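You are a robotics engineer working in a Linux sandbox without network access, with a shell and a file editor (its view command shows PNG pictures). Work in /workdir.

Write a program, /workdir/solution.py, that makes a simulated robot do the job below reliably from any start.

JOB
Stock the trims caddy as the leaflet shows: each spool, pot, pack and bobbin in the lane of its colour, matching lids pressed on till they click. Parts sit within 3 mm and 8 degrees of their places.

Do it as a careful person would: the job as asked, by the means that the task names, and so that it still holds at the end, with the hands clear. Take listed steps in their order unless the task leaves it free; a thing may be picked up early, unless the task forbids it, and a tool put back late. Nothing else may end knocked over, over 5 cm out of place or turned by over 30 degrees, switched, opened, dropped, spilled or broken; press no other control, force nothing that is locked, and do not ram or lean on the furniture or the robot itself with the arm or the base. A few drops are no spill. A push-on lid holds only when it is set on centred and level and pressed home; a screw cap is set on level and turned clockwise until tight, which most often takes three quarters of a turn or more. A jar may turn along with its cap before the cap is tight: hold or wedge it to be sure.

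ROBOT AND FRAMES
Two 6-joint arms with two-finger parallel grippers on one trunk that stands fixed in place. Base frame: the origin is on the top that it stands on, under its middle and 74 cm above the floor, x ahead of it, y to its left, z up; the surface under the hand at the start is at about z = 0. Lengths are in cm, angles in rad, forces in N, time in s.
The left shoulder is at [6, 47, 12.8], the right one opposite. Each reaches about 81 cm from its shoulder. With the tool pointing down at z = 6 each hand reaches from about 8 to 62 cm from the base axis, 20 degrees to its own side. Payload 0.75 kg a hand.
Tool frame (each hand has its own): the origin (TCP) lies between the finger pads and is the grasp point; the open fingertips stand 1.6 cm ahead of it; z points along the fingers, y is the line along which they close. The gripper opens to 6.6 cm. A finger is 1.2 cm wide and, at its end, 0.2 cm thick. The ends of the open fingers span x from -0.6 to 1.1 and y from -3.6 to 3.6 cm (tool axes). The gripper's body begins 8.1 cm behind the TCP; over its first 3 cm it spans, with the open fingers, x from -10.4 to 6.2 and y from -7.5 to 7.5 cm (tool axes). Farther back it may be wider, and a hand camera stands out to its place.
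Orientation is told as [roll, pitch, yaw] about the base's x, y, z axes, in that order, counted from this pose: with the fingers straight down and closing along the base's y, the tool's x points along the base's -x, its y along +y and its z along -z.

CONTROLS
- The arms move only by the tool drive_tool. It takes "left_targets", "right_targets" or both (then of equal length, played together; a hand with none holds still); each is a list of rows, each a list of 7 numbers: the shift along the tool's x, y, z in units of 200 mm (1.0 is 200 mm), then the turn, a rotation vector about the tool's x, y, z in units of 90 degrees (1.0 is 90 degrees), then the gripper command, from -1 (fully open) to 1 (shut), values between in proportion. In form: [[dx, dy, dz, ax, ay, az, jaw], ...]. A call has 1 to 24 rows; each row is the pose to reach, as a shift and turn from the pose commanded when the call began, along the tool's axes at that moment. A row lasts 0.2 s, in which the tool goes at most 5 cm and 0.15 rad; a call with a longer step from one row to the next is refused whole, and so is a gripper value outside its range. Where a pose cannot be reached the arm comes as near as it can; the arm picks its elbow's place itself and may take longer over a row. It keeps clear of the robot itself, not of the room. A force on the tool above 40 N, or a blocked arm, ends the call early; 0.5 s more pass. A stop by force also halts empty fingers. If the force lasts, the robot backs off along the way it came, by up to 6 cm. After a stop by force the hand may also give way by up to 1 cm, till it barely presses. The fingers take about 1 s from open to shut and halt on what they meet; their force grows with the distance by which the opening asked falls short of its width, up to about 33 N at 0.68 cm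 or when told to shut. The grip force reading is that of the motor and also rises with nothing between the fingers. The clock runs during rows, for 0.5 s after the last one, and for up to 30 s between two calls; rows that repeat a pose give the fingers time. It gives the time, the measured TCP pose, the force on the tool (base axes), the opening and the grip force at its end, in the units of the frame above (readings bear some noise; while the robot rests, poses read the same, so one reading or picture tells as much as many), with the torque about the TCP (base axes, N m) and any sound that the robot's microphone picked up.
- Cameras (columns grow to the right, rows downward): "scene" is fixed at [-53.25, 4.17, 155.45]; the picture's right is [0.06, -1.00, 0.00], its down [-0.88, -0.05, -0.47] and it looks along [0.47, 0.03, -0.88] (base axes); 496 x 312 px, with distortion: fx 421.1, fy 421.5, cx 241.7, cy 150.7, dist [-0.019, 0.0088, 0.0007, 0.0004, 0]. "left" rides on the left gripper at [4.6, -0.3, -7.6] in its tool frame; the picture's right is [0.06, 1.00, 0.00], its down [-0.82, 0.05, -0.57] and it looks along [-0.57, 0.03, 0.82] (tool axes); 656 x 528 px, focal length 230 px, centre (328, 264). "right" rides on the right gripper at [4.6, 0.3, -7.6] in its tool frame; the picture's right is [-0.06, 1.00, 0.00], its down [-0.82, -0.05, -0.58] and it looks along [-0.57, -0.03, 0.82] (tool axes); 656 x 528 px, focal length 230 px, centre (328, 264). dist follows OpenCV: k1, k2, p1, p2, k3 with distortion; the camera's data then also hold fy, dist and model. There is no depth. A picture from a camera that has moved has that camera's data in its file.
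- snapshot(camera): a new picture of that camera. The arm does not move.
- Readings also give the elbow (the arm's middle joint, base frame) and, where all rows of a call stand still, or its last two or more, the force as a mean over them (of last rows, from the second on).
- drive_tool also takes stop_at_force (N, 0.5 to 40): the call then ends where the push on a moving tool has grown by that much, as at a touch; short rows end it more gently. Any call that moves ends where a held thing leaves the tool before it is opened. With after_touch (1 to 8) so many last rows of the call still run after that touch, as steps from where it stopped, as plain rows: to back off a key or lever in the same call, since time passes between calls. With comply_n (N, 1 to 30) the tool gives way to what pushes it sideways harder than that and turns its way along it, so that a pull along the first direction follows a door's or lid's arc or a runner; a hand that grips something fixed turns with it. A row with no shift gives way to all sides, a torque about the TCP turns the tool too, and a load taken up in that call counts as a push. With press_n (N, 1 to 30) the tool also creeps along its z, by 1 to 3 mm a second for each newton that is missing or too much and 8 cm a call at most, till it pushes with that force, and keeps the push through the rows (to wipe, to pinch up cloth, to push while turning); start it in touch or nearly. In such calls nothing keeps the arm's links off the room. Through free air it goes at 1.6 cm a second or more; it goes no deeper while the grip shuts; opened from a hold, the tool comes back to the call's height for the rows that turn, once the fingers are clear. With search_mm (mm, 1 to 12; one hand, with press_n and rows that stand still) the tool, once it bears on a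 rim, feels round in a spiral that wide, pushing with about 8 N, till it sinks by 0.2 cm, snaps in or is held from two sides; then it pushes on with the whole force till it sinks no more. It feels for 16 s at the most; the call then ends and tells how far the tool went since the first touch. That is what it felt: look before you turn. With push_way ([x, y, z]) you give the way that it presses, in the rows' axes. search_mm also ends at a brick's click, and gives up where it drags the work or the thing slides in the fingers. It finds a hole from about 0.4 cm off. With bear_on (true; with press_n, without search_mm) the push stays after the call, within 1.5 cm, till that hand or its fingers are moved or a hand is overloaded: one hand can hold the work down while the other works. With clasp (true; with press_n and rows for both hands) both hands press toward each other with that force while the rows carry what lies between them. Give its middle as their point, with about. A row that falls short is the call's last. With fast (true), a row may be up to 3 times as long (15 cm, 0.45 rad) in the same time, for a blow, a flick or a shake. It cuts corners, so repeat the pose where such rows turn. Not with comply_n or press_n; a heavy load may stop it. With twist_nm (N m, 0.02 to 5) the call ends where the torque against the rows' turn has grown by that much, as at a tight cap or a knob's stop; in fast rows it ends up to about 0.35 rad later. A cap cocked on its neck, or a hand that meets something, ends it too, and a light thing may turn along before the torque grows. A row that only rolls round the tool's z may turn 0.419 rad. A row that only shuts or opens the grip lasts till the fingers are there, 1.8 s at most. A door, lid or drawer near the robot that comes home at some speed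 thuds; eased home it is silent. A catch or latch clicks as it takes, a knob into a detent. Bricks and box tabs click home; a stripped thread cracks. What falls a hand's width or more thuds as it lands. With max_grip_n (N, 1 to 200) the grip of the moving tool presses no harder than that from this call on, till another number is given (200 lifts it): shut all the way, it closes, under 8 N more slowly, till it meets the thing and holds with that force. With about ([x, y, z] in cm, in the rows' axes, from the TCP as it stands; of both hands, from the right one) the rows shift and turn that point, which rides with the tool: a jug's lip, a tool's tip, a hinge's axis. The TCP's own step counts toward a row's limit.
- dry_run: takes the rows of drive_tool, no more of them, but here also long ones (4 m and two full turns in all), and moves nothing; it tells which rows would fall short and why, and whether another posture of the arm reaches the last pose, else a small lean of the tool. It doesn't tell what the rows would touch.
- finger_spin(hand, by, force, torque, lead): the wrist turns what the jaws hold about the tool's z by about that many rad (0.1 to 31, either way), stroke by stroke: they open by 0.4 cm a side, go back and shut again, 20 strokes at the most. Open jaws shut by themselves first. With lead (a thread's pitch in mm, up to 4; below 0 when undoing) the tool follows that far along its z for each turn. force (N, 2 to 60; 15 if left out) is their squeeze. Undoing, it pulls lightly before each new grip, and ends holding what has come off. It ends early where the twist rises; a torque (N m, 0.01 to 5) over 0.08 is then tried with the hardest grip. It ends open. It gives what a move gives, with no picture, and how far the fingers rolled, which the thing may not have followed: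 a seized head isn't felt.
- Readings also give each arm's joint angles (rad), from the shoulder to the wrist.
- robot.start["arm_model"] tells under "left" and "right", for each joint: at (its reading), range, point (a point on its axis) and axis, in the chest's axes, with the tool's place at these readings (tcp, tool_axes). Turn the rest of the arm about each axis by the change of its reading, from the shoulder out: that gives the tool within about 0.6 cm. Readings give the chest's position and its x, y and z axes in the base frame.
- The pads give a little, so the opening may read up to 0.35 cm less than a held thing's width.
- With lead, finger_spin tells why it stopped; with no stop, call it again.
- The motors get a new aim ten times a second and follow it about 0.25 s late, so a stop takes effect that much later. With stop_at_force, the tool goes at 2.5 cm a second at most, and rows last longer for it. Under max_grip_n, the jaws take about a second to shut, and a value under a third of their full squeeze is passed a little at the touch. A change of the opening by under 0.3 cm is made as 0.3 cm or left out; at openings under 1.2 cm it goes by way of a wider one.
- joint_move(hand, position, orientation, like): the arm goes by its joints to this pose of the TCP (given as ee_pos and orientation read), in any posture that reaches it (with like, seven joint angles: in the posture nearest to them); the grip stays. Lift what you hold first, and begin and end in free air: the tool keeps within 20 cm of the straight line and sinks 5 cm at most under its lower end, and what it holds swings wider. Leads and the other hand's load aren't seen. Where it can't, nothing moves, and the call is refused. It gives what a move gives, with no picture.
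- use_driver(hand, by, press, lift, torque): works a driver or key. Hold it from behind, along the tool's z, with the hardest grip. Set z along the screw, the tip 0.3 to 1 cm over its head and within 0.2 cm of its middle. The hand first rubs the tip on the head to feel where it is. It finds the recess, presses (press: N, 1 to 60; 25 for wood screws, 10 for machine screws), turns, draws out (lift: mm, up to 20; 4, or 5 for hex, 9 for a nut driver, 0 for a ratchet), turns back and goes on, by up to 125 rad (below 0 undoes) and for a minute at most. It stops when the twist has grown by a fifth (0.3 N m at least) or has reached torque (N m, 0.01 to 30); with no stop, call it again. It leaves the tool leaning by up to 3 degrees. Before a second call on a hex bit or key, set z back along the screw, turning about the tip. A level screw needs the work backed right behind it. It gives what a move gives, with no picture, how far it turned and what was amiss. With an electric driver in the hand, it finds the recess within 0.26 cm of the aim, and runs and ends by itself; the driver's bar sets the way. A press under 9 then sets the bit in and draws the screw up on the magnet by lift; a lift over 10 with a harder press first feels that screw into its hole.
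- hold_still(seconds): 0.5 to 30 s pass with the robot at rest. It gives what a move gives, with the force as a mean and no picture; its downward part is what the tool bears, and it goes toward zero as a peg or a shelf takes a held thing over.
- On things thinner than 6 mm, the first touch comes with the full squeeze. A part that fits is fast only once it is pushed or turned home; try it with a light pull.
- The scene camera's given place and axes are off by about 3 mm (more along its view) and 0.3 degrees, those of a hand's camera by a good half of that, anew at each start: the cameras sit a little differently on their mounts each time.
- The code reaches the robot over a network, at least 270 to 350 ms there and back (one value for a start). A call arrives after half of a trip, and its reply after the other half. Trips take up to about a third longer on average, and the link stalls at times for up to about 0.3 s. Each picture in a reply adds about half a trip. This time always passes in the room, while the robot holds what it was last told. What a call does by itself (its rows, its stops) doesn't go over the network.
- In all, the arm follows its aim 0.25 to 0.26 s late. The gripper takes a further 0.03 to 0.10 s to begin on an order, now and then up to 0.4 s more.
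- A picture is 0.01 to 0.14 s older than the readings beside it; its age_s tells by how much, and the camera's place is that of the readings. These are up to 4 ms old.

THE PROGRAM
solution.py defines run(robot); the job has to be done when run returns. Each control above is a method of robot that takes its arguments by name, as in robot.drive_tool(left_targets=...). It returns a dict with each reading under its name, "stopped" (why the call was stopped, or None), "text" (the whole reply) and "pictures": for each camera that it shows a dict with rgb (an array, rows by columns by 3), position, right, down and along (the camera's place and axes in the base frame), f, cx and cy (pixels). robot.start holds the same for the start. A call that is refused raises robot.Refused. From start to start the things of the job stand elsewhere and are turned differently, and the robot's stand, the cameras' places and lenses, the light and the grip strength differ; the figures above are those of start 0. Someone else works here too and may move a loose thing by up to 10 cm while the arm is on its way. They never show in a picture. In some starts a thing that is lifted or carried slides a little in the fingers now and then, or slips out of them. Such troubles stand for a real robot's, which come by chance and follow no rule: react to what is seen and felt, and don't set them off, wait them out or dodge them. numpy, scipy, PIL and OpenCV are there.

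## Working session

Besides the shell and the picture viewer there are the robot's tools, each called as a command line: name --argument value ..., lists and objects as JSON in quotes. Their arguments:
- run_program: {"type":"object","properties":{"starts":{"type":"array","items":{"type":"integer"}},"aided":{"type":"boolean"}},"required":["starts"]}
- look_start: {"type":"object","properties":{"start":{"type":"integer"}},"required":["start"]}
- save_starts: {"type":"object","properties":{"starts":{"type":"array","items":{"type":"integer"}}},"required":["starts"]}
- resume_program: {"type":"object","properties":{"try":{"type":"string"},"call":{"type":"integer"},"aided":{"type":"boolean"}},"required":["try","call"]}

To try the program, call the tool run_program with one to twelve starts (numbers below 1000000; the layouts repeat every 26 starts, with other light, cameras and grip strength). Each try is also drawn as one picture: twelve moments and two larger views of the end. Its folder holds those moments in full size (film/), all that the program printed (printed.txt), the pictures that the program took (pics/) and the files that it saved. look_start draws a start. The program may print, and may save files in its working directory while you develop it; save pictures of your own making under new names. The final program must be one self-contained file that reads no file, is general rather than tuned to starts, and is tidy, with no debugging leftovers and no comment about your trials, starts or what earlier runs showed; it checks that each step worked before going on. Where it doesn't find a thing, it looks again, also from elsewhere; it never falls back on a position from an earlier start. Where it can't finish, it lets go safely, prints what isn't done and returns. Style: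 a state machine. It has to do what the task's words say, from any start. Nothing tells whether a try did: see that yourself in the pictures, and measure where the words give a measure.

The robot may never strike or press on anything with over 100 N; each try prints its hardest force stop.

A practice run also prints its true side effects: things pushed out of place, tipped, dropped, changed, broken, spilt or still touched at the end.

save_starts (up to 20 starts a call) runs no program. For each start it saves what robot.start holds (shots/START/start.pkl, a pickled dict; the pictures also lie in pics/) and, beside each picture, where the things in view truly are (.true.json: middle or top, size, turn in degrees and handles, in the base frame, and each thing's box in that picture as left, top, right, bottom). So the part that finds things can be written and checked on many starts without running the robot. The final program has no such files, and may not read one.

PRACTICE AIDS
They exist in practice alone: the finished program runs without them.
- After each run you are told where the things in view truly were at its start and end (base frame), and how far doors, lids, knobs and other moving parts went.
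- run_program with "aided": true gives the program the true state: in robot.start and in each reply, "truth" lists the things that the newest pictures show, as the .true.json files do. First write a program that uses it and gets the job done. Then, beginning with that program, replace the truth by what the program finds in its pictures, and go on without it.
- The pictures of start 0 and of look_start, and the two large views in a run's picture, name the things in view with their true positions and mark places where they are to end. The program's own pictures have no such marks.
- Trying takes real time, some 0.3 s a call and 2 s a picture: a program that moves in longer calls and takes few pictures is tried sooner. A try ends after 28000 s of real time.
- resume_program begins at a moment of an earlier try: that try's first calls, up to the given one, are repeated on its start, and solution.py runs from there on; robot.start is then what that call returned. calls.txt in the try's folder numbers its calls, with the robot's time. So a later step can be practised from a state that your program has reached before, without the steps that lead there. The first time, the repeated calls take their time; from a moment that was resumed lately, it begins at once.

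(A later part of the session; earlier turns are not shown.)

View /workdir/v/scenes0.png

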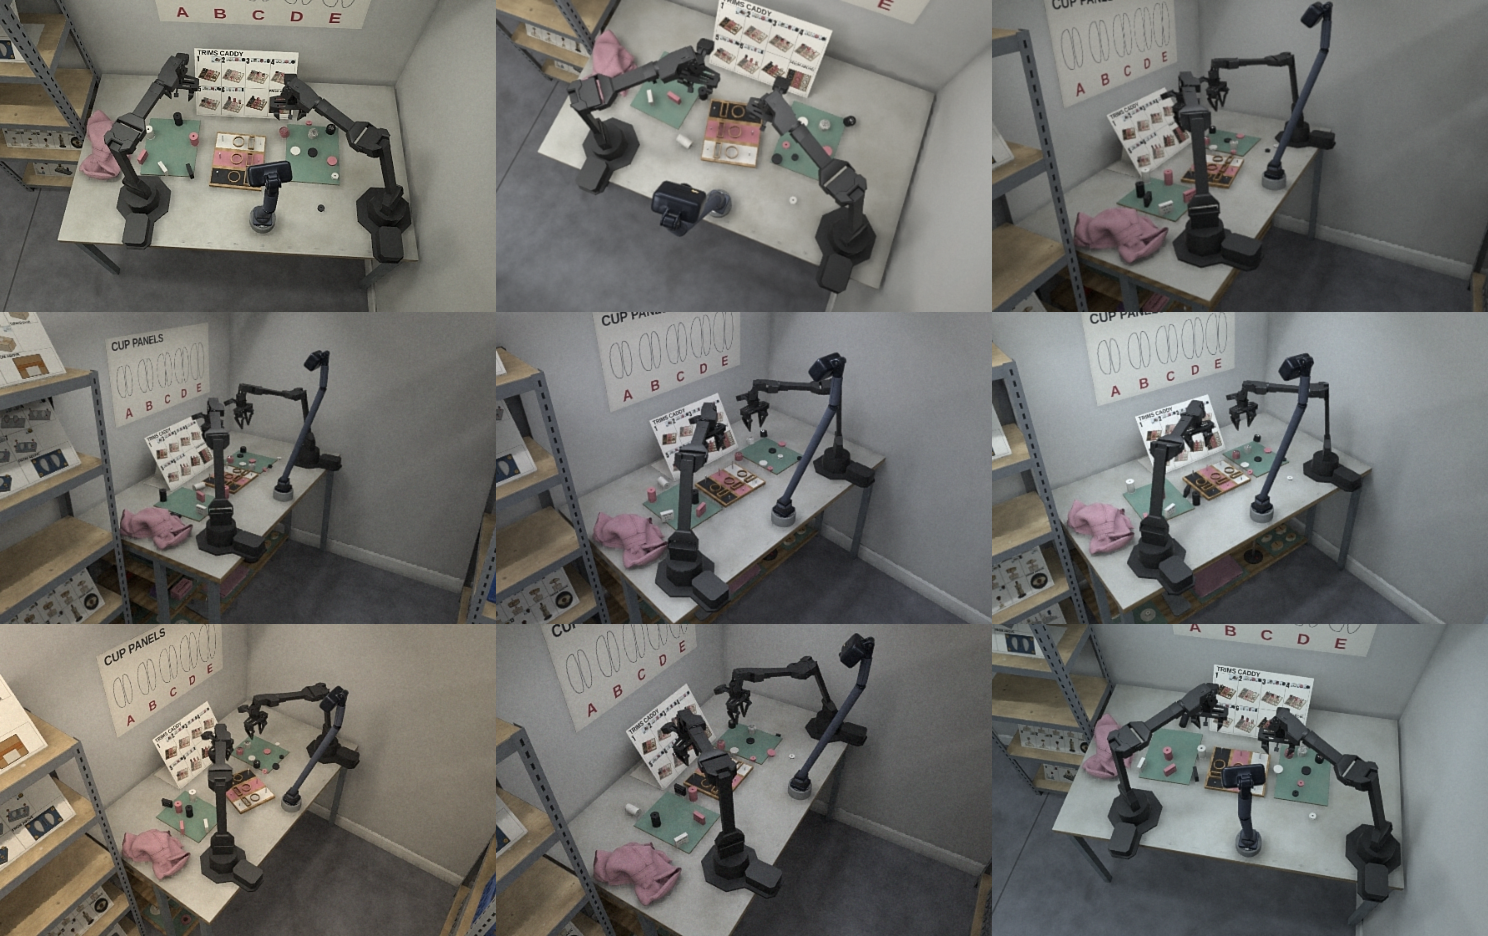

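```bash
cd /workdir; python3 - <<'E'
import json,glob,pickle
for i in range(26):
    d={}
    for f in glob.glob(f'shots/{i}/pics/*.true.json'):
        for t in json.load(open(f))['things']: d[t['name']]=t
    s=pickle.load(open(f'shots/{i}/start.pkl','rb'))
    print('==',i,len(d),s['left_ee_pos'],s['right_ee_pos'],s['chest position'],s['arm_model']['left']['point'][1])
    for n in sorted(d,key=lambda n:n.split()[-1]):
        t=d[n]
        sh=n.split()[0][:2]+' '+n.split()[-1]
        print(f"{sh}{t['centre']} y{t['yaw']:.0f}"+(f" T{t['tilt']}" if t['tilt'] else ''),end='; ')
    print()
E
```

```text
== 0 16 [39.52, 33.88, 24.1] [34.27, -8.25, 21.58] [-0.02, 0.0, 12.81] [6.0, 47.0, 0.0]
bl bobbin[6.4, -22.8, 0.5] y-129; pi bobbin[45.0, -18.7, 0.9] y78 T21; wh bobbin[20.1, -28.7, 1.3] y114; tr caddy[25.2, 10.7, 2.9] y-3; bl lid[30.5, -20.0, 1.3] y88; pi lid[26.9, -27.8, 1.3] y102; wh lid[30.7, -12.8, 1.3] y88; bl pack[18.3, 29.8, 2.9] y25; pi pack[23.7, 49.9, 2.9] y160; wh pack[18.8, 40.7, 2.9] y-140; bl pot[41.6, -27.8, 2.5] y97; pi pot[39.2, -8.0, 2.1] y-69 T18; wh pot[39.0, -20.2, 2.5] y88; bl spool[42.2, 37.6, 3.7] y85; pi spool[32.6, 29.6, 3.7] y175; wh spool[34.9, 48.8, 3.7] y110; 
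== 1 16 [30.3, 18.27, 27.42] [27.65, -8.21, 25.3] [0.0, 0.01, 12.8] [6.0, 47.0, 0.0]
bl bobbin[27.0, -20.2, 1.3] y-66; pi bobbin[30.3, -15.4, 1.3] y-46; wh bobbin[11.5, -25.0, 0.5] y-86; tr caddy[27.6, 5.3, 2.9] y-167; bl lid[23.9, -14.1, 1.3] y34; pi lid[33.6, -30.5, 1.3] y104; wh lid[41.3, -18.2, 1.3] y151; bl pack[37.1, 43.7, 2.9] y-131; pi pack[31.7, 31.5, 2.9] y-103; wh pack[28.4, 40.1, 2.9] y-145; bl pot[48.1, -35.0, 2.2] y-179 T20; pi pot[43.0, -11.0, 2.2] y95 T20; wh pot[42.8, -26.4, 2.5] y68; bl spool[37.6, 21.9, 2.9] y151; pi spool[44.7, 33.7, 3.7] y-101; wh spool[17.3, 20.9, 1.7] y-14 T90; 
== 2 16 [33.42, 11.19, 24.46] [36.47, -20.14, 21.67] [0.01, -0.01, 12.8] [6.0, 47.0, 0.0]
po board[35.5, -28.0, 0.4] y-90; bl bobbin[13.8, -27.6, 0.5] y54; pi bobbin[27.3, -17.7, 1.3] y-133; tr caddy[27.4, 1.6, 2.9] y-80; bl lid[35.5, -28.0, 1.3] y90; pi lid[32.0, -35.2, 1.3] y-162; wh lid[38.1, -17.5, 1.3] y-79; bl pack[37.3, 35.8, 2.9] y-72; pi pack[24.3, 26.6, 2.9] y67; wh pack[27.6, 37.8, 2.9] y-121; bl pot[47.7, -34.2, 2.5] y-56; pi pot[44.0, -20.8, 2.5] y90; wh pot[29.7, -23.1, 2.5] y9; bl spool[43.2, 32.5, 3.7] y-158; pi spool[38.7, 19.7, 3.7] y-78; wh spool[47.8, 22.7, 3.7] y35; 
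== 3 16 [32.95, 12.57, 26.76] [31.8, -15.29, 27.37] [0.03, -0.0, 12.79] [6.0, 47.0, 0.0]
bl bobbin[21.2, -27.2, 1.0] y57 T25; pi bobbin[21.6, -21.4, 1.2] y-175 T35; wh bobbin[22.1, -41.0, 0.5] y-165; tr caddy[32.2, -1.8, 2.9] y-91; bl lid[43.3, -30.8, 1.3] y-148; pi lid[33.1, -27.7, 1.3] y175; wh lid[35.5, -20.8, 1.3] y90; bl pack[33.9, 43.5, 0.8] y-178 T90; pi pack[32.2, 25.2, 2.9] y161; wh pack[24.4, 35.4, 2.9] y176; bl pot[45.1, -37.6, 2.5] y-155; pi pot[44.0, -20.8, 2.5] y90; wh pot[28.4, -18.8, 2.5] y41; bl spool[47.7, 34.6, 3.7] y-171; pi spool[24.1, 15.5, 2.9] y-101; wh spool[40.4, 15.3, 1.7] y159 T90; 
== 4 16 [34.3, 7.93, 21.6] [36.07, -20.94, 21.68] [0.0, 0.01, 12.8] [6.0, 47.0, 0.0]
bl bobbin[22.2, -39.7, 1.3] y9; pi bobbin[26.7, -22.5, 1.3] y167; wh bobbin[30.0, -34.1, 1.3] y135; tr caddy[31.8, -0.8, 2.9] y-92; bl lid[36.5, -35.6, 1.3] y-149; pi lid[37.1, -43.9, 1.3] y-105; wh lid[32.0, -23.5, 1.3] y171; bl pack[48.6, 11.8, 2.6] y-66 T12; pi pack[25.8, 22.1, 2.9] y106; wh pack[32.7, 34.3, 2.9] y-111; bl pot[50.4, -44.4, 2.1] y-11 T16; pi pot[44.5, -19.1, 1.7] y114; wh pot[50.4, -33.9, 2.1] y112 T16; bl spool[33.5, 18.9, 3.7] y-125; pi spool[47.4, 31.2, 3.7] y-98; wh spool[53.3, 20.8, 1.7] y84 T90; 
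== 5 16 [34.17, 8.75, 21.5] [36.41, -20.31, 21.6] [0.01, 0.0, 12.82] [6.0, 47.0, 0.0]
po board[35.5, -28.0, 0.4] y-90; bl bobbin[24.5, -37.5, 1.3] y178; pi bobbin[26.5, -16.6, 1.2] y27 T36; wh bobbin[11.4, -28.6, 0.5] y-13; tr caddy[32.0, -0.5, 2.9] y-90; bl lid[32.8, -27.3, 1.3] y7; pi lid[35.9, -36.9, 1.3] y-169; wh lid[32.6, -18.4, 1.3] y-138; bl pack[31.1, 16.8, 2.6] y127 T12; wh pack[23.6, 30.2, 2.9] y106; bl pot[48.1, -40.4, 2.1] y46 T17; pi pot[41.6, -20.2, 2.5] y169; wh pot[42.2, -28.4, 2.5] y175; bl spool[23.7, 16.9, 2.9] y171; pi spool[35.9, 27.1, 3.7] y-102; wh spool[48.2, 35.5, 3.7] y171; 
== 6 16 [32.63, 13.29, 21.66] [32.34, -13.95, 21.68] [0.01, -0.02, 12.79] [6.0, 47.0, 0.0]
bl bobbin[22.9, -26.8, 1.3] y4; pi bobbin[24.0, -11.7, 1.2] y-118 T38; wh bobbin[31.2, -35.4, 0.5] y162; tr caddy[24.4, 5.9, 2.9] y159; bl lid[21.3, -18.6, 1.1] y-23 T18; pi lid[31.9, -25.8, 1.3] y-33; wh lid[35.5, -15.8, 1.3] y90; bl pack[48.9, 37.7, 2.9] y17; pi pack[32.5, 44.7, 2.9] y-43; wh pack[24.1, 37.2, 2.9] y138; bl pot[29.9, -12.6, 2.5] y167; pi pot[44.0, -15.8, 2.5] y90; wh pot[44.0, -23.0, 2.5] y90; bl spool[35.9, 35.7, 3.7] y172; pi spool[41.9, 36.9, 3.7] y-80; wh spool[41.5, 26.9, 3.7] y-42; 
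== 7 16 [37.17, 24.28, 21.65] [34.47, -7.69, 21.43] [0.01, 0.01, 12.8] [6.0, 47.0, 0.0]
bl bobbin[24.8, -29.7, 1.0] y-77 T26; pi bobbin[26.9, -7.7, 1.3] y-75; wh bobbin[12.3, -18.7, 0.5] y-60; tr caddy[34.7, 9.4, 2.9] y-91; bl lid[34.4, -18.6, 1.3] y11; pi lid[21.6, -15.7, 1.2] y-80 T21; wh lid[37.3, -8.3, 1.3] y-91; bl pack[43.7, 26.2, 2.1] y-1; pi pack[27.3, 35.7, 2.9] y-9; wh pack[27.0, 48.2, 2.9] y67; bl pot[48.4, -24.7, 2.5] y82; pi pot[44.5, -7.9, 2.5] y27; wh pot[37.4, -25.5, 2.5] y110; bl spool[41.2, 45.5, 3.7] y-115; pi spool[36.9, 26.1, 2.9] y-53; wh spool[53.8, 44.9, 1.7] y-93 T90; 
== 8 16 [35.35, 22.22, 24.54] [28.27, -5.84, 23.91] [0.01, -0.01, 12.8] [6.0, 47.0, 0.0]
bl bobbin[25.1, -15.5, 1.3] y110; pi bobbin[30.2, -17.2, 1.3] y-61; wh bobbin[16.3, -23.3, 0.5] y-25; tr caddy[32.0, 9.5, 2.9] y-90; bl lid[37.0, -18.9, 1.3] y-166; pi lid[49.6, -27.0, 1.2] y174 T19; wh lid[35.5, -7.1, 1.3] y-137; bl pack[26.7, 26.6, 2.1] y-158; pi pack[26.3, 37.5, 2.9] y139; wh pack[26.7, 49.9, 2.9] y172; bl pot[43.6, -24.0, 2.5] y-168; pi pot[44.0, -10.8, 2.5] y90; wh pot[45.7, -16.3, 2.5] y-88; bl spool[54.3, 38.4, 1.7] y89 T90; pi spool[33.7, 40.2, 3.7] y-178; wh spool[37.7, 26.3, 2.9] y75; 
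== 9 16 [33.94, 9.19, 21.5] [36.81, -19.55, 21.58] [-0.01, 0.01, 12.8] [6.0, 47.0, 0.0]
po board[36.3, -28.0, 0.4] y-91; bl bobbin[18.2, -29.8, 0.5] y96; pi bobbin[23.9, -22.5, 1.3] y154; wh bobbin[23.3, -36.6, 1.3] y141; tr caddy[33.2, 0.1, 2.9] y-92; bl lid[36.3, -28.0, 1.3] y89; pi lid[36.1, -35.2, 1.3] y89; wh lid[36.4, -20.8, 1.3] y89; bl pack[35.7, 31.2, 2.9] y-72; pi pack[24.8, 28.4, 2.9] y174; wh pack[33.6, 43.5, 1.4] y143 T84; pi pot[42.6, -17.4, 2.5] y173; wh pot[47.0, -25.2, 2.5] y-18; bl spool[53.4, 27.6, 1.7] y-93 T90; pi spool[31.5, 14.5, 2.8] y-174 T64; wh spool[25.3, 21.4, 3.7] y-48; 
== 10 16 [28.94, 20.31, 27.18] [34.99, -4.55, 21.38] [0.0, 0.0, 12.8] [6.0, 47.0, 0.0]
bl bobbin[11.3, -26.2, 0.5] y-50; pi bobbin[31.9, -16.4, 1.3] y93; wh bobbin[23.2, -24.2, 1.3] y-9; tr caddy[35.0, 8.4, 2.9] y-85; bl lid[37.2, -16.6, 1.3] y-172; pi lid[34.3, -27.8, 1.3] y123; wh lid[35.5, -10.8, 1.3] y90; bl pack[28.4, 26.7, 2.6] y109 T12; pi pack[31.0, 34.0, 2.9] y-110; wh pack[26.6, 42.9, 2.9] y-56; bl pot[24.5, -10.8, 2.5] y65; pi pot[43.6, -12.1, 2.5] y93; wh pot[43.2, -24.6, 2.5] y-137; bl spool[50.0, 23.9, 1.7] y-176 T90; pi spool[45.0, 37.0, 3.7] y-9; wh spool[37.2, 44.2, 3.7] y31; 
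== 11 16 [27.88, 7.39, 27.23] [35.81, -21.37, 21.63] [-0.0, -0.01, 12.79] [6.0, 47.0, 0.0]
bl bobbin[22.9, -38.3, 1.3] y87; pi bobbin[21.3, -22.4, 1.0] y55 T26; wh bobbin[24.2, -29.2, 1.3] y35; tr caddy[32.0, -0.5, 2.9] y-90; bl lid[32.4, -27.2, 1.3] y-11; pi lid[35.5, -35.2, 1.3] y90; wh lid[37.3, -17.9, 1.3] y-115; bl pack[43.3, 17.1, 2.6] y70 T12; pi pack[26.3, 28.8, 2.9] y161; wh pack[27.8, 39.6, 2.9] y7; bl pot[29.8, -17.9, 2.5] y162; pi pot[44.0, -20.8, 2.5] y90; wh pot[44.0, -28.0, 2.5] y90; bl spool[38.6, 31.0, 3.7] y-157; pi spool[24.6, 14.8, 2.6] y10 T70; wh spool[36.0, 23.1, 3.7] y9; 
== 12 16 [37.63, 17.91, 21.63] [32.43, -13.84, 21.67] [-0.0, 0.02, 12.81] [6.0, 47.0, 0.0]
bl bobbin[15.2, -29.4, 0.5] y-74; pi bobbin[21.1, -21.8, 1.0] y165 T24; wh bobbin[23.8, -29.4, 1.3] y-160; tr caddy[30.6, 2.1, 2.9] y166; bl lid[35.5, -28.0, 1.3] y90; pi lid[35.7, -37.4, 1.3] y135; wh lid[31.4, -17.1, 1.3] y-169; bl pack[46.1, 20.6, 2.9] y156; pi pack[32.3, 36.8, 2.9] y-24; wh pack[27.9, 29.9, 2.9] y8; bl pot[42.1, -32.8, 2.5] y-94; pi pot[43.0, -19.3, 2.5] y-27; wh pot[45.5, -26.7, 2.5] y-77; bl spool[53.1, 31.0, 1.7] y76 T90; pi spool[37.2, 21.7, 3.7] y-156; wh spool[45.6, 45.1, 1.7] y177 T90; 
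== 13 16 [32.98, 12.38, 21.67] [32.77, -13.13, 21.67] [0.01, -0.02, 12.8] [6.0, 47.0, 0.0]
po board[34.5, -27.9, 0.4] y-87; bl bobbin[23.8, -38.1, 1.3] y48; pi bobbin[21.6, -24.3, 1.3] y170; wh bobbin[17.3, -36.3, 0.5] y105; tr caddy[24.7, 0.2, 2.9] y-159; bl lid[33.6, -28.8, 1.3] y47; pi lid[39.2, -38.3, 1.3] y-98; wh lid[33.1, -21.4, 1.3] y-19; bl pack[47.7, 29.9, 2.9] y66; pi pack[31.2, 27.6, 2.9] y-11; wh pack[28.3, 36.4, 2.9] y-85; pi pot[42.6, -20.3, 2.5] y93; wh pot[39.8, -27.0, 2.5] y3; bl spool[34.3, 34.6, 3.7] y43; pi spool[43.6, 19.5, 3.7] y-84; wh spool[48.0, 36.4, 3.7] y-114; 
== 14 16 [33.55, 10.69, 21.52] [36.56, -20.05, 21.59] [-0.0, -0.0, 12.79] [6.0, 47.0, 0.0]
bl bobbin[30.9, -40.1, 0.9] y-160 T20; pi bobbin[28.0, -18.1, 1.3] y-53; wh bobbin[17.2, -28.5, 0.5] y121; tr caddy[33.6, -0.6, 2.9] y-92; bl lid[30.3, -28.0, 1.3] y160; pi lid[39.1, -36.9, 1.3] y17; wh lid[35.5, -17.9, 1.3] y153; bl pack[46.4, 25.9, 2.9] y-40; pi pack[31.9, 29.6, 2.9] y104; wh pack[28.9, 38.0, 2.9] y157; bl pot[47.4, -35.8, 2.5] y128; pi pot[44.7, -18.3, 2.5] y1; wh pot[46.6, -26.1, 2.5] y-16; bl spool[28.2, 16.5, 2.9] y59; pi spool[43.7, 17.3, 2.9] y-93; wh spool[48.0, 33.1, 3.7] y166; 
== 15 16 [33.44, 11.01, 21.55] [37.54, -18.18, 21.54] [-0.01, -0.01, 12.81] [6.0, 47.0, 0.0]
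bl bobbin[21.0, -37.9, 1.3] y116; pi bobbin[29.5, -18.2, 1.3] y-114; wh bobbin[25.7, -32.1, 1.3] y-105; tr caddy[31.8, -0.4, 2.9] y-87; bl lid[47.3, -36.7, 1.1] y161 T18; pi lid[33.6, -27.1, 1.3] y-81; wh lid[36.6, -20.9, 1.3] y159; bl pack[34.8, 16.0, 2.1] y157; pi pack[29.3, 43.9, 1.0] y-21 T83; wh pack[27.6, 32.0, 2.9] y23; bl pot[37.7, -39.6, 2.5] y104; pi pot[43.2, -22.3, 2.5] y83; wh pot[20.4, -17.4, 2.1] y-87 T18; bl spool[36.7, 27.2, 3.7] y38; pi spool[46.9, 27.3, 3.7] y-146; wh spool[38.5, 37.7, 3.7] y-125; 
== 16 16 [34.31, 7.72, 21.52] [26.41, -11.63, 27.6] [0.02, 0.01, 12.81] [6.0, 47.0, 0.0]
bl bobbin[14.6, -30.8, 0.5] y135; pi bobbin[29.2, -19.4, 1.3] y40; wh bobbin[27.9, -38.2, 1.3] y165; tr caddy[24.3, -0.3, 2.9] y1; bl lid[21.4, -24.6, 1.2] y172 T19; pi lid[33.2, -31.1, 1.3] y169; wh lid[36.2, -24.3, 1.3] y-14; bl pack[34.5, 40.7, 2.9] y-114; pi pack[28.8, 24.5, 2.9] y-119; wh pack[25.6, 33.4, 2.9] y86; bl pot[33.6, -40.1, 2.2] y2 T19; pi pot[43.5, -17.6, 2.5] y-140; wh pot[48.6, -36.4, 2.5] y115; bl spool[35.3, 15.6, 2.9] y-26; pi spool[44.5, 15.3, 2.9] y-121; wh spool[26.8, 14.5, 1.7] y-18 T90; 
== 17 16 [31.48, 15.95, 24.07] [31.75, -15.25, 21.7] [0.0, 0.0, 12.8] [6.0, 47.0, 0.0]
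bl bobbin[22.2, -31.2, 1.3] y6; pi bobbin[48.6, -19.1, 1.3] y98; wh bobbin[24.7, -37.8, 1.3] y-31; tr caddy[29.2, 1.8, 2.9] y149; bl lid[27.9, -20.3, 1.3] y-116; pi lid[33.4, -35.4, 1.3] y63; wh lid[34.9, -17.8, 1.3] y-108; bl pack[44.4, 44.9, 0.8] y21 T90; pi pack[30.7, 43.4, 0.8] y8 T90; wh pack[24.7, 42.0, 2.6] y91 T13; bl pot[50.5, -28.2, 2.1] y-175 T16; pi pot[44.0, -20.8, 2.5] y90; wh pot[45.3, -40.4, 2.1] y116 T16; bl spool[53.3, 28.1, 1.7] y-93 T90; pi spool[26.8, 20.8, 3.7] y177; wh spool[40.6, 27.7, 3.7] y180; 
== 18 16 [32.24, 14.26, 21.6] [32.45, -13.76, 24.4] [0.0, 0.0, 12.8] [6.0, 47.0, 0.0]
po board[35.7, -23.8, 0.4] y-87; pi bobbin[21.4, -18.6, 1.1] y-50 T30; wh bobbin[28.4, -31.5, 1.3] y60; tr caddy[31.7, 5.5, 2.9] y-91; bl lid[35.4, -21.7, 1.3] y-145; pi lid[35.4, -34.4, 1.3] y-124; wh lid[34.9, -13.1, 1.3] y35; bl pack[23.9, 23.7, 2.9] y-122; pi pack[25.1, 33.4, 2.9] y-176; wh pack[23.4, 42.8, 2.9] y-156; bl pot[46.6, -35.2, 2.2] y-34 T20; pi pot[42.8, -15.4, 2.5] y-123; wh pot[48.0, -22.5, 2.5] y100; bl spool[46.2, 20.1, 2.9] y-133; pi spool[38.2, 31.8, 3.7] y82; wh spool[33.1, 42.6, 3.7] y-156; 
== 19 16 [33.19, 11.8, 21.63] [30.08, -18.48, 28.83] [-0.01, 0.02, 12.8] [6.0, 47.0, 0.0]
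sp board[36.3, 29.9, 0.4] y-89; bl bobbin[24.3, -30.9, 1.3] y-151; pi bobbin[23.5, -20.0, 1.3] y76; tr caddy[24.7, -1.2, 2.9] y-1; bl lid[29.4, -23.5, 1.3] y-106; pi lid[38.3, -37.2, 1.3] y-136; wh lid[31.2, -16.6, 1.2] y178 T21; bl pack[37.0, 20.7, 2.9] y31; pi pack[29.1, 24.0, 2.9] y-61; wh pack[24.1, 40.0, 2.9] y38; bl pot[35.8, -26.7, 2.5] y13; pi pot[44.0, -20.8, 2.5] y90; wh pot[46.6, -31.3, 2.5] y149; bl spool[34.8, 27.8, 3.7] y108; pi spool[45.6, 44.3, 2.9] y-14; wh spool[49.7, 28.0, 3.7] y-61; 
== 20 16 [31.7, 15.44, 25.69] [36.38, -20.19, 21.59] [0.01, -0.01, 12.8] [6.0, 47.0, 0.0]
po board[35.5, -28.0, 0.4] y-90; sp board[35.4, 26.9, 0.4] y-85; tr caddy[33.5, -0.3, 2.9] y-87; tr leaflet[61.5, -0.5, 13.3] y-90; bl lid[35.5, -28.0, 1.3] y90; pi lid[33.5, -37.3, 1.3] y-70; wh lid[36.6, -20.2, 1.3] y58; bl pack[49.5, 34.8, 2.1] y-86; pi pack[31.1, 26.9, 2.9] y-110; wh pack[24.5, 40.6, 0.8] y36 T90; bl pot[44.4, -33.9, 2.5] y-173; pi pot[44.0, -20.8, 2.5] y90; wh pot[44.0, -28.0, 2.5] y90; bl spool[33.0, 16.4, 3.7] y176; pi spool[40.3, 33.4, 3.7] y46; wh spool[47.4, 27.0, 3.7] y-103; 
== 21 16 [32.42, 13.84, 21.69] [32.17, -14.46, 21.64] [0.01, 0.0, 12.81] [6.0, 47.0, 0.0]
po board[35.5, -28.0, 0.4] y-90; bl bobbin[23.3, -36.4, 1.3] y-49; pi bobbin[24.7, -15.9, 0.9] y159 T21; wh bobbin[26.2, -26.1, 1.3] y-33; tr caddy[27.6, 0.7, 2.9] y3; bl lid[33.7, -28.6, 1.3] y-145; pi lid[34.9, -38.1, 1.3] y120; wh lid[32.2, -18.6, 1.3] y105; bl pack[42.7, 43.7, 2.1] y-154; pi pack[28.1, 43.7, 1.1] y-24 T81; wh pack[25.6, 27.7, 2.9] y-173; pi pot[38.7, -17.7, 2.5] y-88; wh pot[44.0, -28.0, 2.5] y90; bl spool[46.8, 28.6, 3.7] y21; pi spool[42.7, 19.8, 3.7] y173; wh spool[29.5, 16.2, 2.9] y-137; 
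== 22 16 [34.2, 8.49, 24.78] [32.23, -14.43, 26.46] [0.02, -0.03, 12.83] [6.0, 47.0, 0.0]
po board[35.5, -29.2, 0.4] y-89; bl bobbin[17.0, -34.6, 0.5] y108; pi bobbin[45.7, -16.9, 0.9] y179 T21; wh bobbin[21.3, -28.2, 1.0] y155 T26; tr caddy[26.0, -0.2, 2.9] y1; pi lid[21.5, -18.8, 1.0] y77 T14; wh lid[36.4, -17.8, 1.2] y-58 T21; bl pack[43.7, 15.0, 2.1] y123; pi pack[24.1, 27.3, 2.9] y-161; wh pack[24.9, 44.0, 0.9] y145 T87; bl pot[41.3, -28.9, 2.5] y-60; pi pot[43.9, -21.8, 2.5] y91; wh pot[37.4, -37.7, 2.5] y-176; bl spool[26.3, 20.6, 3.7] y-164; pi spool[44.5, 43.1, 2.9] y95; wh spool[33.9, 36.0, 3.7] y60; 
== 23 16 [33.36, 11.37, 21.6] [32.8, -12.96, 21.63] [-0.02, 0.01, 12.8] [6.0, 47.0, 0.0]
bl bobbin[23.5, -37.1, 1.3] y-66; pi bobbin[30.4, -28.4, 1.3] y104; wh bobbin[22.4, -28.5, 1.3] y67; tr caddy[33.2, 0.8, 2.9] y-173; bl lid[38.7, -38.7, 1.3] y-90; pi lid[32.5, -38.4, 1.3] y71; wh lid[35.3, -19.3, 1.3] y-58; bl pack[38.9, 37.7, 2.9] y19; pi pack[28.9, 29.2, 2.9] y-176; wh pack[27.1, 34.0, 2.9] y-92; bl pot[45.8, -38.3, 2.5] y-124; pi pot[43.4, -19.3, 2.5] y28; wh pot[44.0, -29.4, 2.5] y86; bl spool[26.9, 13.7, 2.5] y180 T71; pi spool[49.0, 28.9, 3.7] y-125; wh spool[25.8, 21.9, 3.7] y175; 
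== 24 16 [35.05, 4.23, 21.38] [29.51, -29.55, 27.83] [-0.02, 0.01, 12.8] [6.0, 47.0, 0.0]
bl bobbin[24.9, -49.7, 1.0] y34 T27; pi bobbin[27.8, -33.5, 1.3] y53; wh bobbin[28.9, -39.6, 1.3] y-169; tr caddy[34.3, -9.0, 2.9] y-82; bl lid[34.4, -42.2, 1.3] y-27; pi lid[37.5, -49.5, 1.2] y-156 T20; wh lid[34.9, -26.5, 1.2] y-3 T20; bl pack[39.8, 13.7, 2.9] y-107; pi pack[23.9, 18.2, 2.9] y-165; wh pack[31.9, 24.7, 2.9] y-53; bl pot[44.0, -45.2, 2.5] y90; pi pot[37.9, -33.5, 2.5] y-98; wh pot[44.7, -39.1, 2.5] y-74; bl spool[48.7, 34.6, 1.7] y-8 T90; pi spool[25.9, 11.6, 3.7] y163; wh spool[32.3, 10.1, 3.7] y-144; 
== 25 16 [31.68, 15.56, 24.09] [32.02, -14.81, 27.18] [0.01, 0.0, 12.81] [6.0, 47.0, 0.0]
bl bobbin[24.1, -38.0, 1.3] y69; pi bobbin[38.0, -35.3, 1.3] y131; wh bobbin[15.5, -27.7, 0.5] y-25; tr caddy[23.6, 2.3, 2.9] y178; bl lid[32.6, -27.0, 1.3] y-41; pi lid[21.7, -24.1, 1.2] y-16 T22; wh lid[43.9, -12.6, 0.5] y-5; bl pack[34.1, 31.3, 2.9] y151; pi pack[26.5, 27.1, 2.9] y33; wh pack[23.8, 40.2, 2.9] y-34; bl pot[44.0, -35.2, 2.5] y90; pi pot[44.0, -20.8, 2.5] y90; wh pot[48.5, -27.8, 2.5] y-77; bl spool[47.6, 44.1, 1.7] y-3 T90; pi spool[23.9, 19.3, 3.7] y32; wh spool[48.4, 31.4, 3.7] y-2; 
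```

```bash
cd /workdir; mkdir -p dev; cat > dev/base0.py <<'E'
import numpy as np, time, pickle, os
from scipy.spatial.transform import Rotation as Rot
R0=np.diag([-1.,1,-1])
def ori2R(o): return Rot.from_euler('xyz',o).as_matrix()@R0
LOG=[]
class Arm:
    def __init__(s,robot,side):
        s.robot=robot; s.side=side; s.jaw=-1.; s.take(robot.start)
    def take(s,r):
        s.r=r; s.p=np.array(r[s.side+'_ee_pos'],float); s.R=ori2R(r[s.side+'_orientation'])
    def go(s,p,R=None,jaw=None,step=4.0,hold=0,**kw):
        R=s.R if R is None else R
        if jaw is not None: s.jaw=jaw
        d=s.R.T@(np.array(p,float)-s.p); w=Rot.from_matrix(s.R.T@R).as_rotvec()
        n=max(1,int(np.ceil(max(np.linalg.norm(d)/step,np.linalg.norm(w)/0.14))))
        rows=[list(d*(i+1)/n/20)+list(w*(i+1)/n/(np.pi/2))+[s.jaw] for i in range(n)]
        rows+= [rows[-1]]*hold
        t=time.time()
        r=s.robot.drive_tool(**{s.side+'_targets':rows},**kw); s.take(r)
        print(s.side,'want',np.round(p,2),'got',s.p,'rot err',np.round(np.degrees(Rot.from_matrix(s.R@R.T).as_rotvec()),1),'F',r[s.side+'_wrist_force'],'t',r['t'],r['stopped'],list(r['pictures']),'real %.1f'%(time.time()-t))
        LOG.append(r)
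        return r
    def snap(s):
        r=s.robot.snapshot(camera=s.side); LOG.append(r); return r
E
cat dev/base0.py > solution.py; cat >> solution.py <<'E'
def run(robot):
    print(os.getcwd(), [a for a in dir(robot) if not a.startswith('_')])
    L=Arm(robot,'left'); Rr=Arm(robot,'right')
    r=Rr.go([30,-25,22],ori2R([0,0,0]))
    print(r['text']); print(r.keys())
    for y in (12,4,-4):
        L.go([44,y+6,22],ori2R([0,-0.8,0])); 
    r=L.snap(); print(r['text'])
    L.go([46,14,16],ori2R([0,-0.9,0]))
    L.go([46,4,16],ori2R([0,-0.9,0]))
    L.go([46,-2,16],ori2R([0,-0.9,0]))
    L.go([25,10,20],ori2R([0,0,0]))
    L.go([25,10,14],ori2R([0,0,0]))
    L.go([22,10,12],ori2R([0,0.4,0]))
    pickle.dump(LOG,open('log.pkl','wb'))
E
```

```text
(no output)
```

run_program --starts '[0]' --aided true

```text
start 0: the program ran to its end; ended at 16 s after 11 calls; force stops 0; side effects: none; picture: runs/004_start0/film.png
truly, at the start (base frame, cm): trims caddy middle [25.2, 10.7, 2.9], turned -3.0 degrees; black trims spool middle [42.2, 37.6, 3.7], turned 85.0 degrees; black ring pot middle [41.6, -27.8, 2.5], turned 97.0 degrees; black hook tape pack middle [18.3, 29.8, 2.9], turned 25.0 degrees; black plastic bobbin middle [6.4, -22.8, 0.5], turned -129.0 degrees; pink trims spool middle [32.6, 29.6, 3.7], turned 175.0 degrees; pink ring pot middle [39.2, -8.0, 2.1], turned -69.0 degrees; pink hook tape pack middle [23.7, 49.9, 2.9], turned 160.0 degrees; pink plastic bobbin middle [45.0, -18.7, 0.9], turned 78.0 degrees; white trims spool middle [34.9, 48.8, 3.7], turned 110.0 degrees; white ring pot middle [39.0, -20.2, 2.5], turned 88.0 degrees; white hook tape pack middle [18.8, 40.7, 2.9], turned -140.0 degrees; white plastic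 bobbin middle [20.1, -28.7, 1.3], turned 114.0 degrees; black pot lid middle [30.5, -20.0, 1.3], turned 88.0 degrees; pink pot lid middle [26.9, -27.8, 1.3], turned 102.0 degrees; white pot lid middle [30.7, -12.8, 1.3], turned 88.0 degrees
truly, at the end (base frame, cm): trims caddy middle [25.2, 10.7, 2.9], turned -3.0 degrees; black trims spool middle [42.2, 37.6, 3.7], turned 85.0 degrees; black ring pot middle [41.6, -27.8, 2.5], turned 97.0 degrees; black hook tape pack middle [18.3, 29.8, 2.9], turned 25.0 degrees; black plastic bobbin middle [6.4, -22.8, 0.5], turned -129.0 degrees; pink trims spool middle [32.6, 29.6, 3.7], turned 175.0 degrees; pink ring pot middle [39.2, -8.0, 2.1], turned -69.0 degrees; pink plastic bobbin middle [45.0, -18.7, 0.9], turned 78.0 degrees; white ring pot middle [39.0, -20.2, 2.5], turned 88.0 degrees; white hook tape pack middle [18.8, 40.7, 2.9], turned -140.0 degrees; white plastic bobbin middle [20.1, -28.7, 1.3], turned 114.0 degrees; black pot lid middle [30.5, -20.0, 1.3], turned 88.0 degrees; pink pot lid middle [26.9, -27.8, 1.3], turned 102.0 degrees; white pot lid middle [30.7, -12.8, 1.3], turned 88.0 degrees; pot board middle [30.5, -20.0, 0.4], turned -92.0 degrees; spool board middle [30.5, 39.5, 0.4], turned -90.0 degrees
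/workdir/runs/004_start0 ['Refused', 'start']
right want [ 30 -25  22] got [ 30.12 -24.86  21.95] rot err [ 0.   0.1 -0.2] F [3.2, 3.1, 1.5] t 1.7 None [] real 1.0
t: 1.7
left_ee_pos: [39.53, 33.87, 24.09]
left_orientation: [0.007, 0.014, -0.002]
left_wrist_force: [1.2, -0.5, 1.2]
left_wrist_torque: [0.08, 0.06, 0.0]
left_finger_gap: 6.6
left_gripper_force: 0.0
left_joint angles: [0.374, 0.014, 0.0, 1.511, -0.002, 1.634, 0.372]
left_elbow: [11.88, 44.71, 42.7]
right_ee_pos: [30.12, -24.86, 21.95]
right_orientation: [0.0, 0.002, -0.004]
right_wrist_force: [3.2, 3.1, 1.5]
right_wrist_torque: [-0.08, 0.01, 0.01]
right_finger_gap: 6.6
right_gripper_force: 0.1
right_joint angles: [0.742, -0.105, 0.0, 1.721, 0.002, 1.527, 0.744]
right_elbow: [7.98, -45.1, 43.31]
right joints allow a turn about the tool's z of: [2.269, -3.665]
chest position: [-0.02, 0.0, 12.81]
chest axes: [[1.0, 0.0, 0.0], [0.0, 1.0, 0.0], [0.0, 0.0, 1.0]]
dict_keys(['stopped', 'text', 't', 'left_ee_pos', 'left_orientation', 'left_wrist_force', 'left_wrist_torque', 'left_finger_gap', 'left_gripper_force', 'left_joint angles', 'left_elbow', 'right_ee_pos', 'right_orientation', 'right_wrist_force', 'right_wrist_torque', 'right_finger_gap', 'right_gripper_force', 'right_joint angles', 'right_elbow', "right joints allow a turn about the tool's z of", 'chest position', 'chest axes', 'truth', 'pictures'])
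left want [44 18 22] got [44.09 18.07 22.41] rot err [0.1 0.3 0.4] F [0.4, 0.5, 1.6] t 3.7 None [] real 1.1
left want [44 10 22] got [43.84 10.34 21.42] rot err [ 0.8 -0.2 -0.4] F [-3.2, 4.7, -2.0] t 5.1 None [] real 0.8
left want [44  2 22] got [43.98  1.73 22.1 ] rot err [-0.3 -0.5 -0. ] F [-4.0, 6.6, -2.6] t 6.5 None [] real 0.9
taken
left want [46 14 16] got [46.48 13.87 15.16] rot err [0.7 1.1 0.2] F [2.9, -4.5, -0.7] t 8.7 None [] real 1.0
left want [46  4 16] got [45.61  4.31 16.85] rot err [-0.7 -0.8 -0.1] F [-2.9, 3.4, -0.9] t 10.1 None [] real 0.8
left want [46 -2 16] got [46.04 -2.11 16.01] rot err [-0.  -0.3 -0.2] F [-3.2, 8.0, -0.6] t 11.3 None [] real 0.7
left want [25 10 20] got [24.97  9.36 19.73] rot err [ 0.5 -0.1  0. ] F [2.0, -5.3, 1.2] t 13.5 None [] real 1.3
left want [25 10 14] got [24.92 10.09 14.3 ] rot err [ 0.1  0.2 -0. ] F [2.0, -3.6, 0.4] t 14.7 None [] real 0.7
left want [22 10 12] got [22.   10.33 12.21] rot err [-0.7 -0.5  0. ] F [-3.2, 3.9, -0.4] t 16.1 None [] real 0.8
```

```bash
cd /workdir; ls -R runs/004_start0; cat runs/004_start0/calls.txt | cut -c1-200; python3 -c "
import pickle
L=pickle.load(open('runs/004_start0/log.pkl','rb'))
r=L[4]; print({k:v for k,v in r.items() if k not in('pictures','truth')}); print(len(r['truth']), r['truth'][:2]); print(len(L[0]['truth']))
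"
```

```text
runs/004_start0:
calls.txt
film
film.png
log.pkl
pics
printed.txt
solution.py

runs/004_start0/film:
00_0s.png
01_0s.png
02_5s.png
03_5s.png
04_5s.png
05_5s.png
06_11s.png
07_11s.png
08_11s.png
09_11s.png
10_16s.png
11_16s.png

runs/004_start0/pics:
000_left.json
000_left.png
000_right.json
000_right.png
000_scene.json
000_scene.png
006_left.json
006_left.png
1 1.7 s drive_tool
2 3.7 s drive_tool
3 5.1 s drive_tool
4 6.5 s drive_tool
5 6.8 s snapshot
6 8.7 s drive_tool
7 10.1 s drive_tool
8 11.3 s drive_tool
9 13.5 s drive_tool
10 14.7 s drive_tool
11 16.1 s drive_tool
{'stopped': None, 'text': 'taken', 'taken': ''}
16 [{'name': 'trims caddy', 'centre': [25.2, 10.7, 2.9], 'size': [25.0, 21.0, 5.8], 'yaw': -3.0, 'tilt': 0, 'foot_top_z': [0.0, 5.8]}, {'name': 'black trims spool', 'centre': [42.2, 37.6, 3.7], 'size': [3.5, 3.3, 5.8], 'yaw': 85.0, 'tilt': 0, 'foot_top_z': [0.8, 6.6]}]
16
```

View /workdir/runs/004_start0/film.png

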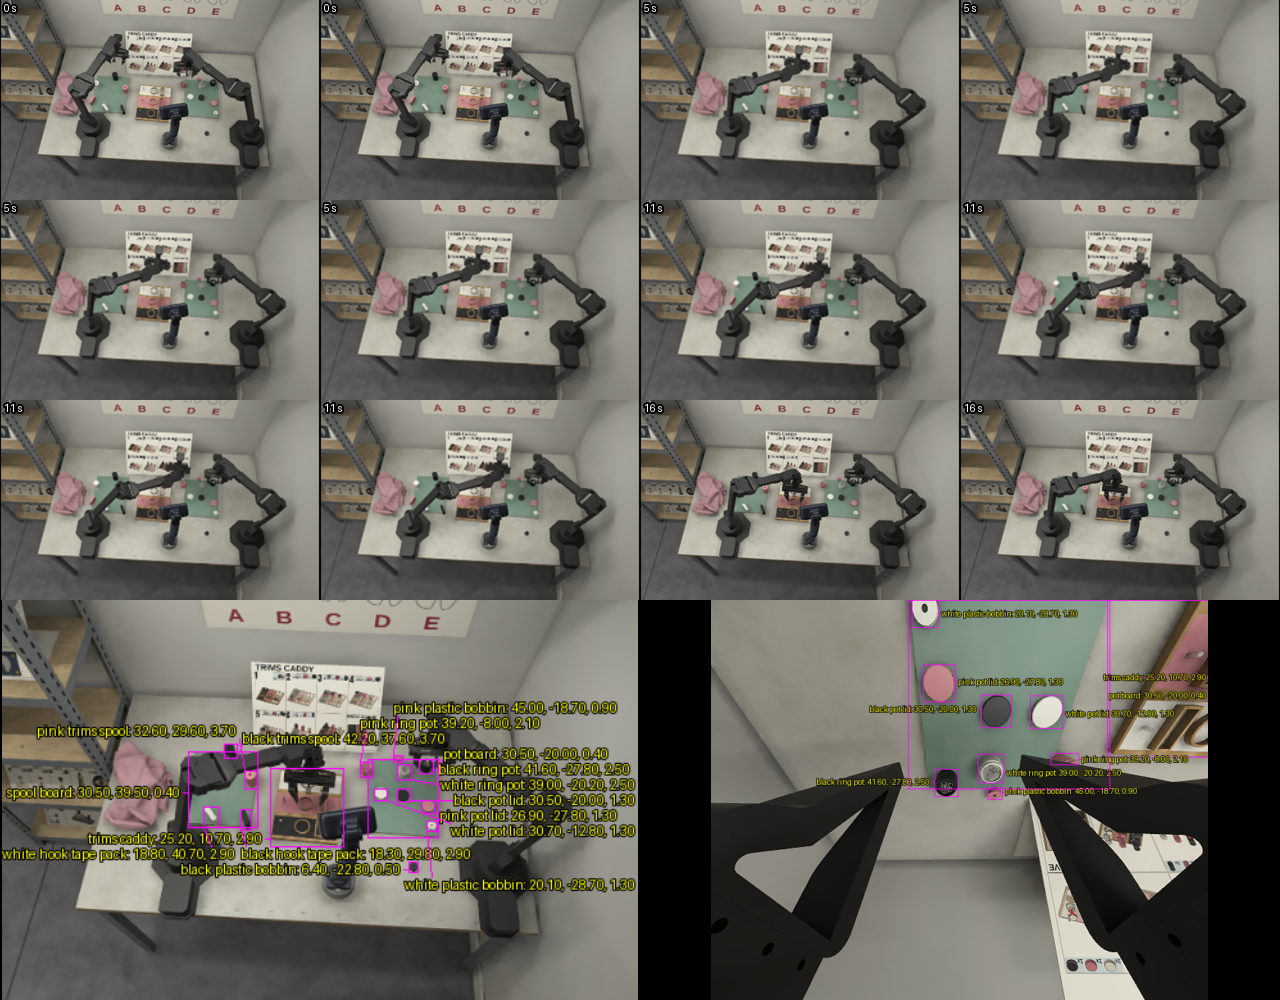

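```bash
cd /workdir; cat dev/base0.py > solution.py; cat >> solution.py <<'E'
def run(robot):
    L=Arm(robot,'left'); Rr=Arm(robot,'right')
    r=Rr.go([30,-25,22],ori2R([0,0,0]))
    L.go([42,12,22],ori2R([0,-1.0,0])); L.snap()
    for z in (22,12):
      for y in (24,15,6,-3):
        L.go([50 if z>15 else 47,y,z],ori2R([0,-1.1,0])); L.snap()
    L.go([25,10,20],ori2R([0,0,0]));L.snap()
    L.go([25,10,14],ori2R([0,0,0]));L.snap()
    L.go([25,10,22],ori2R([0,0.35,0]));L.snap()
    L.go([22,10,12],ori2R([0,0.4,0]));L.snap()
    L.go([28,10,9],ori2R([0,-0.5,0]));L.snap()
    pickle.dump(LOG,open('log.pkl','wb'))
E
```

```text
(no output)
```

run_program --starts '[0]' --aided true

```text
start 0: the program ran to its end; ended at 32 s after 29 calls; force stops 0; side effects: none; picture: runs/005_start0/film.png
truly, at the start (base frame, cm): trims caddy middle [25.2, 10.7, 2.9], turned -3.0 degrees; black trims spool middle [42.2, 37.6, 3.7], turned 85.0 degrees; black ring pot middle [41.6, -27.8, 2.5], turned 97.0 degrees; black hook tape pack middle [18.3, 29.8, 2.9], turned 25.0 degrees; black plastic bobbin middle [6.4, -22.8, 0.5], turned -129.0 degrees; pink trims spool middle [32.6, 29.6, 3.7], turned 175.0 degrees; pink ring pot middle [39.2, -8.0, 2.1], turned -69.0 degrees; pink hook tape pack middle [23.7, 49.9, 2.9], turned 160.0 degrees; pink plastic bobbin middle [45.0, -18.7, 0.9], turned 78.0 degrees; white trims spool middle [34.9, 48.8, 3.7], turned 110.0 degrees; white ring pot middle [39.0, -20.2, 2.5], turned 88.0 degrees; white hook tape pack middle [18.8, 40.7, 2.9], turned -140.0 degrees; white plastic bobbin middle [20.1, -28.7, 1.3], turned 114.0 degrees; black pot lid middle [30.5, -20.0, 1.3], turned 88.0 degrees; pink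 pot lid middle [26.9, -27.8, 1.3], turned 102.0 degrees; white pot lid middle [30.7, -12.8, 1.3], turned 88.0 degrees
truly, at the end (base frame, cm): trims caddy middle [25.2, 10.7, 2.9], turned -3.0 degrees; black trims spool middle [42.2, 37.6, 3.7], turned 85.0 degrees; black ring pot middle [41.6, -27.8, 2.5], turned 97.0 degrees; black hook tape pack middle [18.3, 29.8, 2.9], turned 25.0 degrees; black plastic bobbin middle [6.4, -22.8, 0.5], turned -129.0 degrees; pink trims spool middle [32.6, 29.6, 3.7], turned 175.0 degrees; pink ring pot middle [39.2, -8.0, 2.1], turned -69.0 degrees; pink plastic bobbin middle [45.0, -18.7, 0.9], turned 78.0 degrees; white ring pot middle [39.0, -20.2, 2.5], turned 88.0 degrees; white hook tape pack middle [18.8, 40.7, 2.9], turned -140.0 degrees; white plastic bobbin middle [20.1, -28.7, 1.3], turned 114.0 degrees; black pot lid middle [30.5, -20.0, 1.3], turned 88.0 degrees; pink pot lid middle [26.9, -27.8, 1.3], turned 102.0 degrees; white pot lid middle [30.7, -12.8, 1.3], turned 88.0 degrees; pot board middle [30.5, -20.0, 0.4], turned -92.0 degrees; trims caddy leaflet middle [56.5, 9.5, 13.3], turned -90.0 degrees
right want [ 30 -25  22] got [ 30.09 -24.83  21.89] rot err [-0.1  0.2 -0.1] F [3.2, 3.2, 1.4] t 1.7 None [] real 1.0
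left want [42 12 22] got [41.9  11.97 22.03] rot err [0.4 0.5 0. ] F [-1.2, 4.2, -0.7] t 4.1 None [] real 1.4
left want [50 24 22] got [50.32 23.8  21.35] rot err [ 0.  -0.1  0.2] F [3.8, -3.8, 0.0] t 6.2 None [] real 1.0
left want [50 15 22] got [49.53 15.2  22.55] rot err [-0.2 -0.6 -0.3] F [-2.1, 4.0, -1.4] t 8.0 None [] real 0.8
left want [50  6 22] got [50.38  6.23 21.88] rot err [ 0.5 -0.2 -0. ] F [-3.8, 5.5, -1.3] t 9.9 None [] real 0.8
left want [50 -3 22] got [49.97 -3.13 22.01] rot err [ 0.4  0.1 -0.1] F [-3.5, 8.8, -1.9] t 11.8 None [] real 0.9
left want [47 24 12] got [46.98 23.59 11.27] rot err [-0.4  0.3  0.6] F [3.1, -3.7, -1.2] t 14.7 None [] real 1.5
left want [47 15 12] got [46.65 15.29 12.79] rot err [-0.2 -0.3 -0.2] F [-2.5, 3.8, 0.9] t 16.5 None [] real 0.9
left want [47  6 12] got [47.2   6.18 11.72] rot err [-0.  -0.1 -0.4] F [-1.8, 4.2, 0.3] t 18.4 None [] real 0.9
left want [47 -3 12] got [47.03 -3.12 12.04] rot err [ 0.3 -0.  -0.1] F [-3.4, 6.1, 0.9] t 20.3 None [] real 0.9
left want [25 10 20] got [25.17  9.51 19.58] rot err [ 0.4 -0.3  0.2] F [2.5, -5.6, 1.8] t 23.1 None [] real 1.4
left want [25 10 14] got [24.72 10.19 14.11] rot err [0.2 0.1 0.2] F [2.3, -5.8, 0.5] t 24.8 None [] real 0.7
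left want [25 10 22] got [24.98 10.14 22.15] rot err [-0.4 -0.6 -0.2] F [-3.0, 4.4, -2.4] t 26.7 None [] real 0.8
left want [22 10 12] got [22.33  9.79 12.58] rot err [-0.7 -0.1  0.5] F [0.3, -0.4, 1.7] t 28.6 None [] real 0.9
left want [28 10  9] got [27.65 10.05  8.26] rot err [ 1.   1.4 -0. ] F [1.8, -5.1, -0.6] t 31.2 None [] real 1.3
```

```bash
cd /workdir; cat > dev/mont.py <<'E'
import cv2,sys,numpy as np
def mont(ims,cols,out=None):
    ims=list(ims); h=max(i.shape[0] for i in ims); w=max(i.shape[1] for i in ims)
    ims=[cv2.copyMakeBorder(i,0,h-i.shape[0],0,w-i.shape[1],cv2.BORDER_CONSTANT) for i in ims]
    while len(ims)%cols: ims.append(np.zeros_like(ims[0]))
    m=np.vstack([np.hstack(ims[r:r+cols]) for r in range(0,len(ims),cols)])
    if out: cv2.imwrite(out,m)
    return m
E
ls runs/005_start0/pics; python3 - <<'E'
import sys; sys.path.insert(0,'dev')
from mont import *
import glob
fs=sorted(glob.glob('runs/005_start0/pics/0*_left.png'))[1:]
ims=[cv2.imread(f)[::-1,::-1] for f in fs]
mont([i[200:] for i in ims[:9]],3,'v/a.png')
mont(ims[9:],3,'v/b.png')
E
```

```text
000_left.json
000_left.png
000_right.json
000_right.png
000_scene.json
000_scene.png
003_left.json
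003_left.png
006_left.json
006_left.png
008_left.json
008_left.png
010_left.json
010_left.png
013_left.json
013_left.png
015_left.json
015_left.png
017_left.json
017_left.png
020_left.json
020_left.png
022_left.json
022_left.png
025_left.json
025_left.png
027_left.json
027_left.png
029_left.json
029_left.png
032_left.json
032_left.png
034_left.json
034_left.png
```

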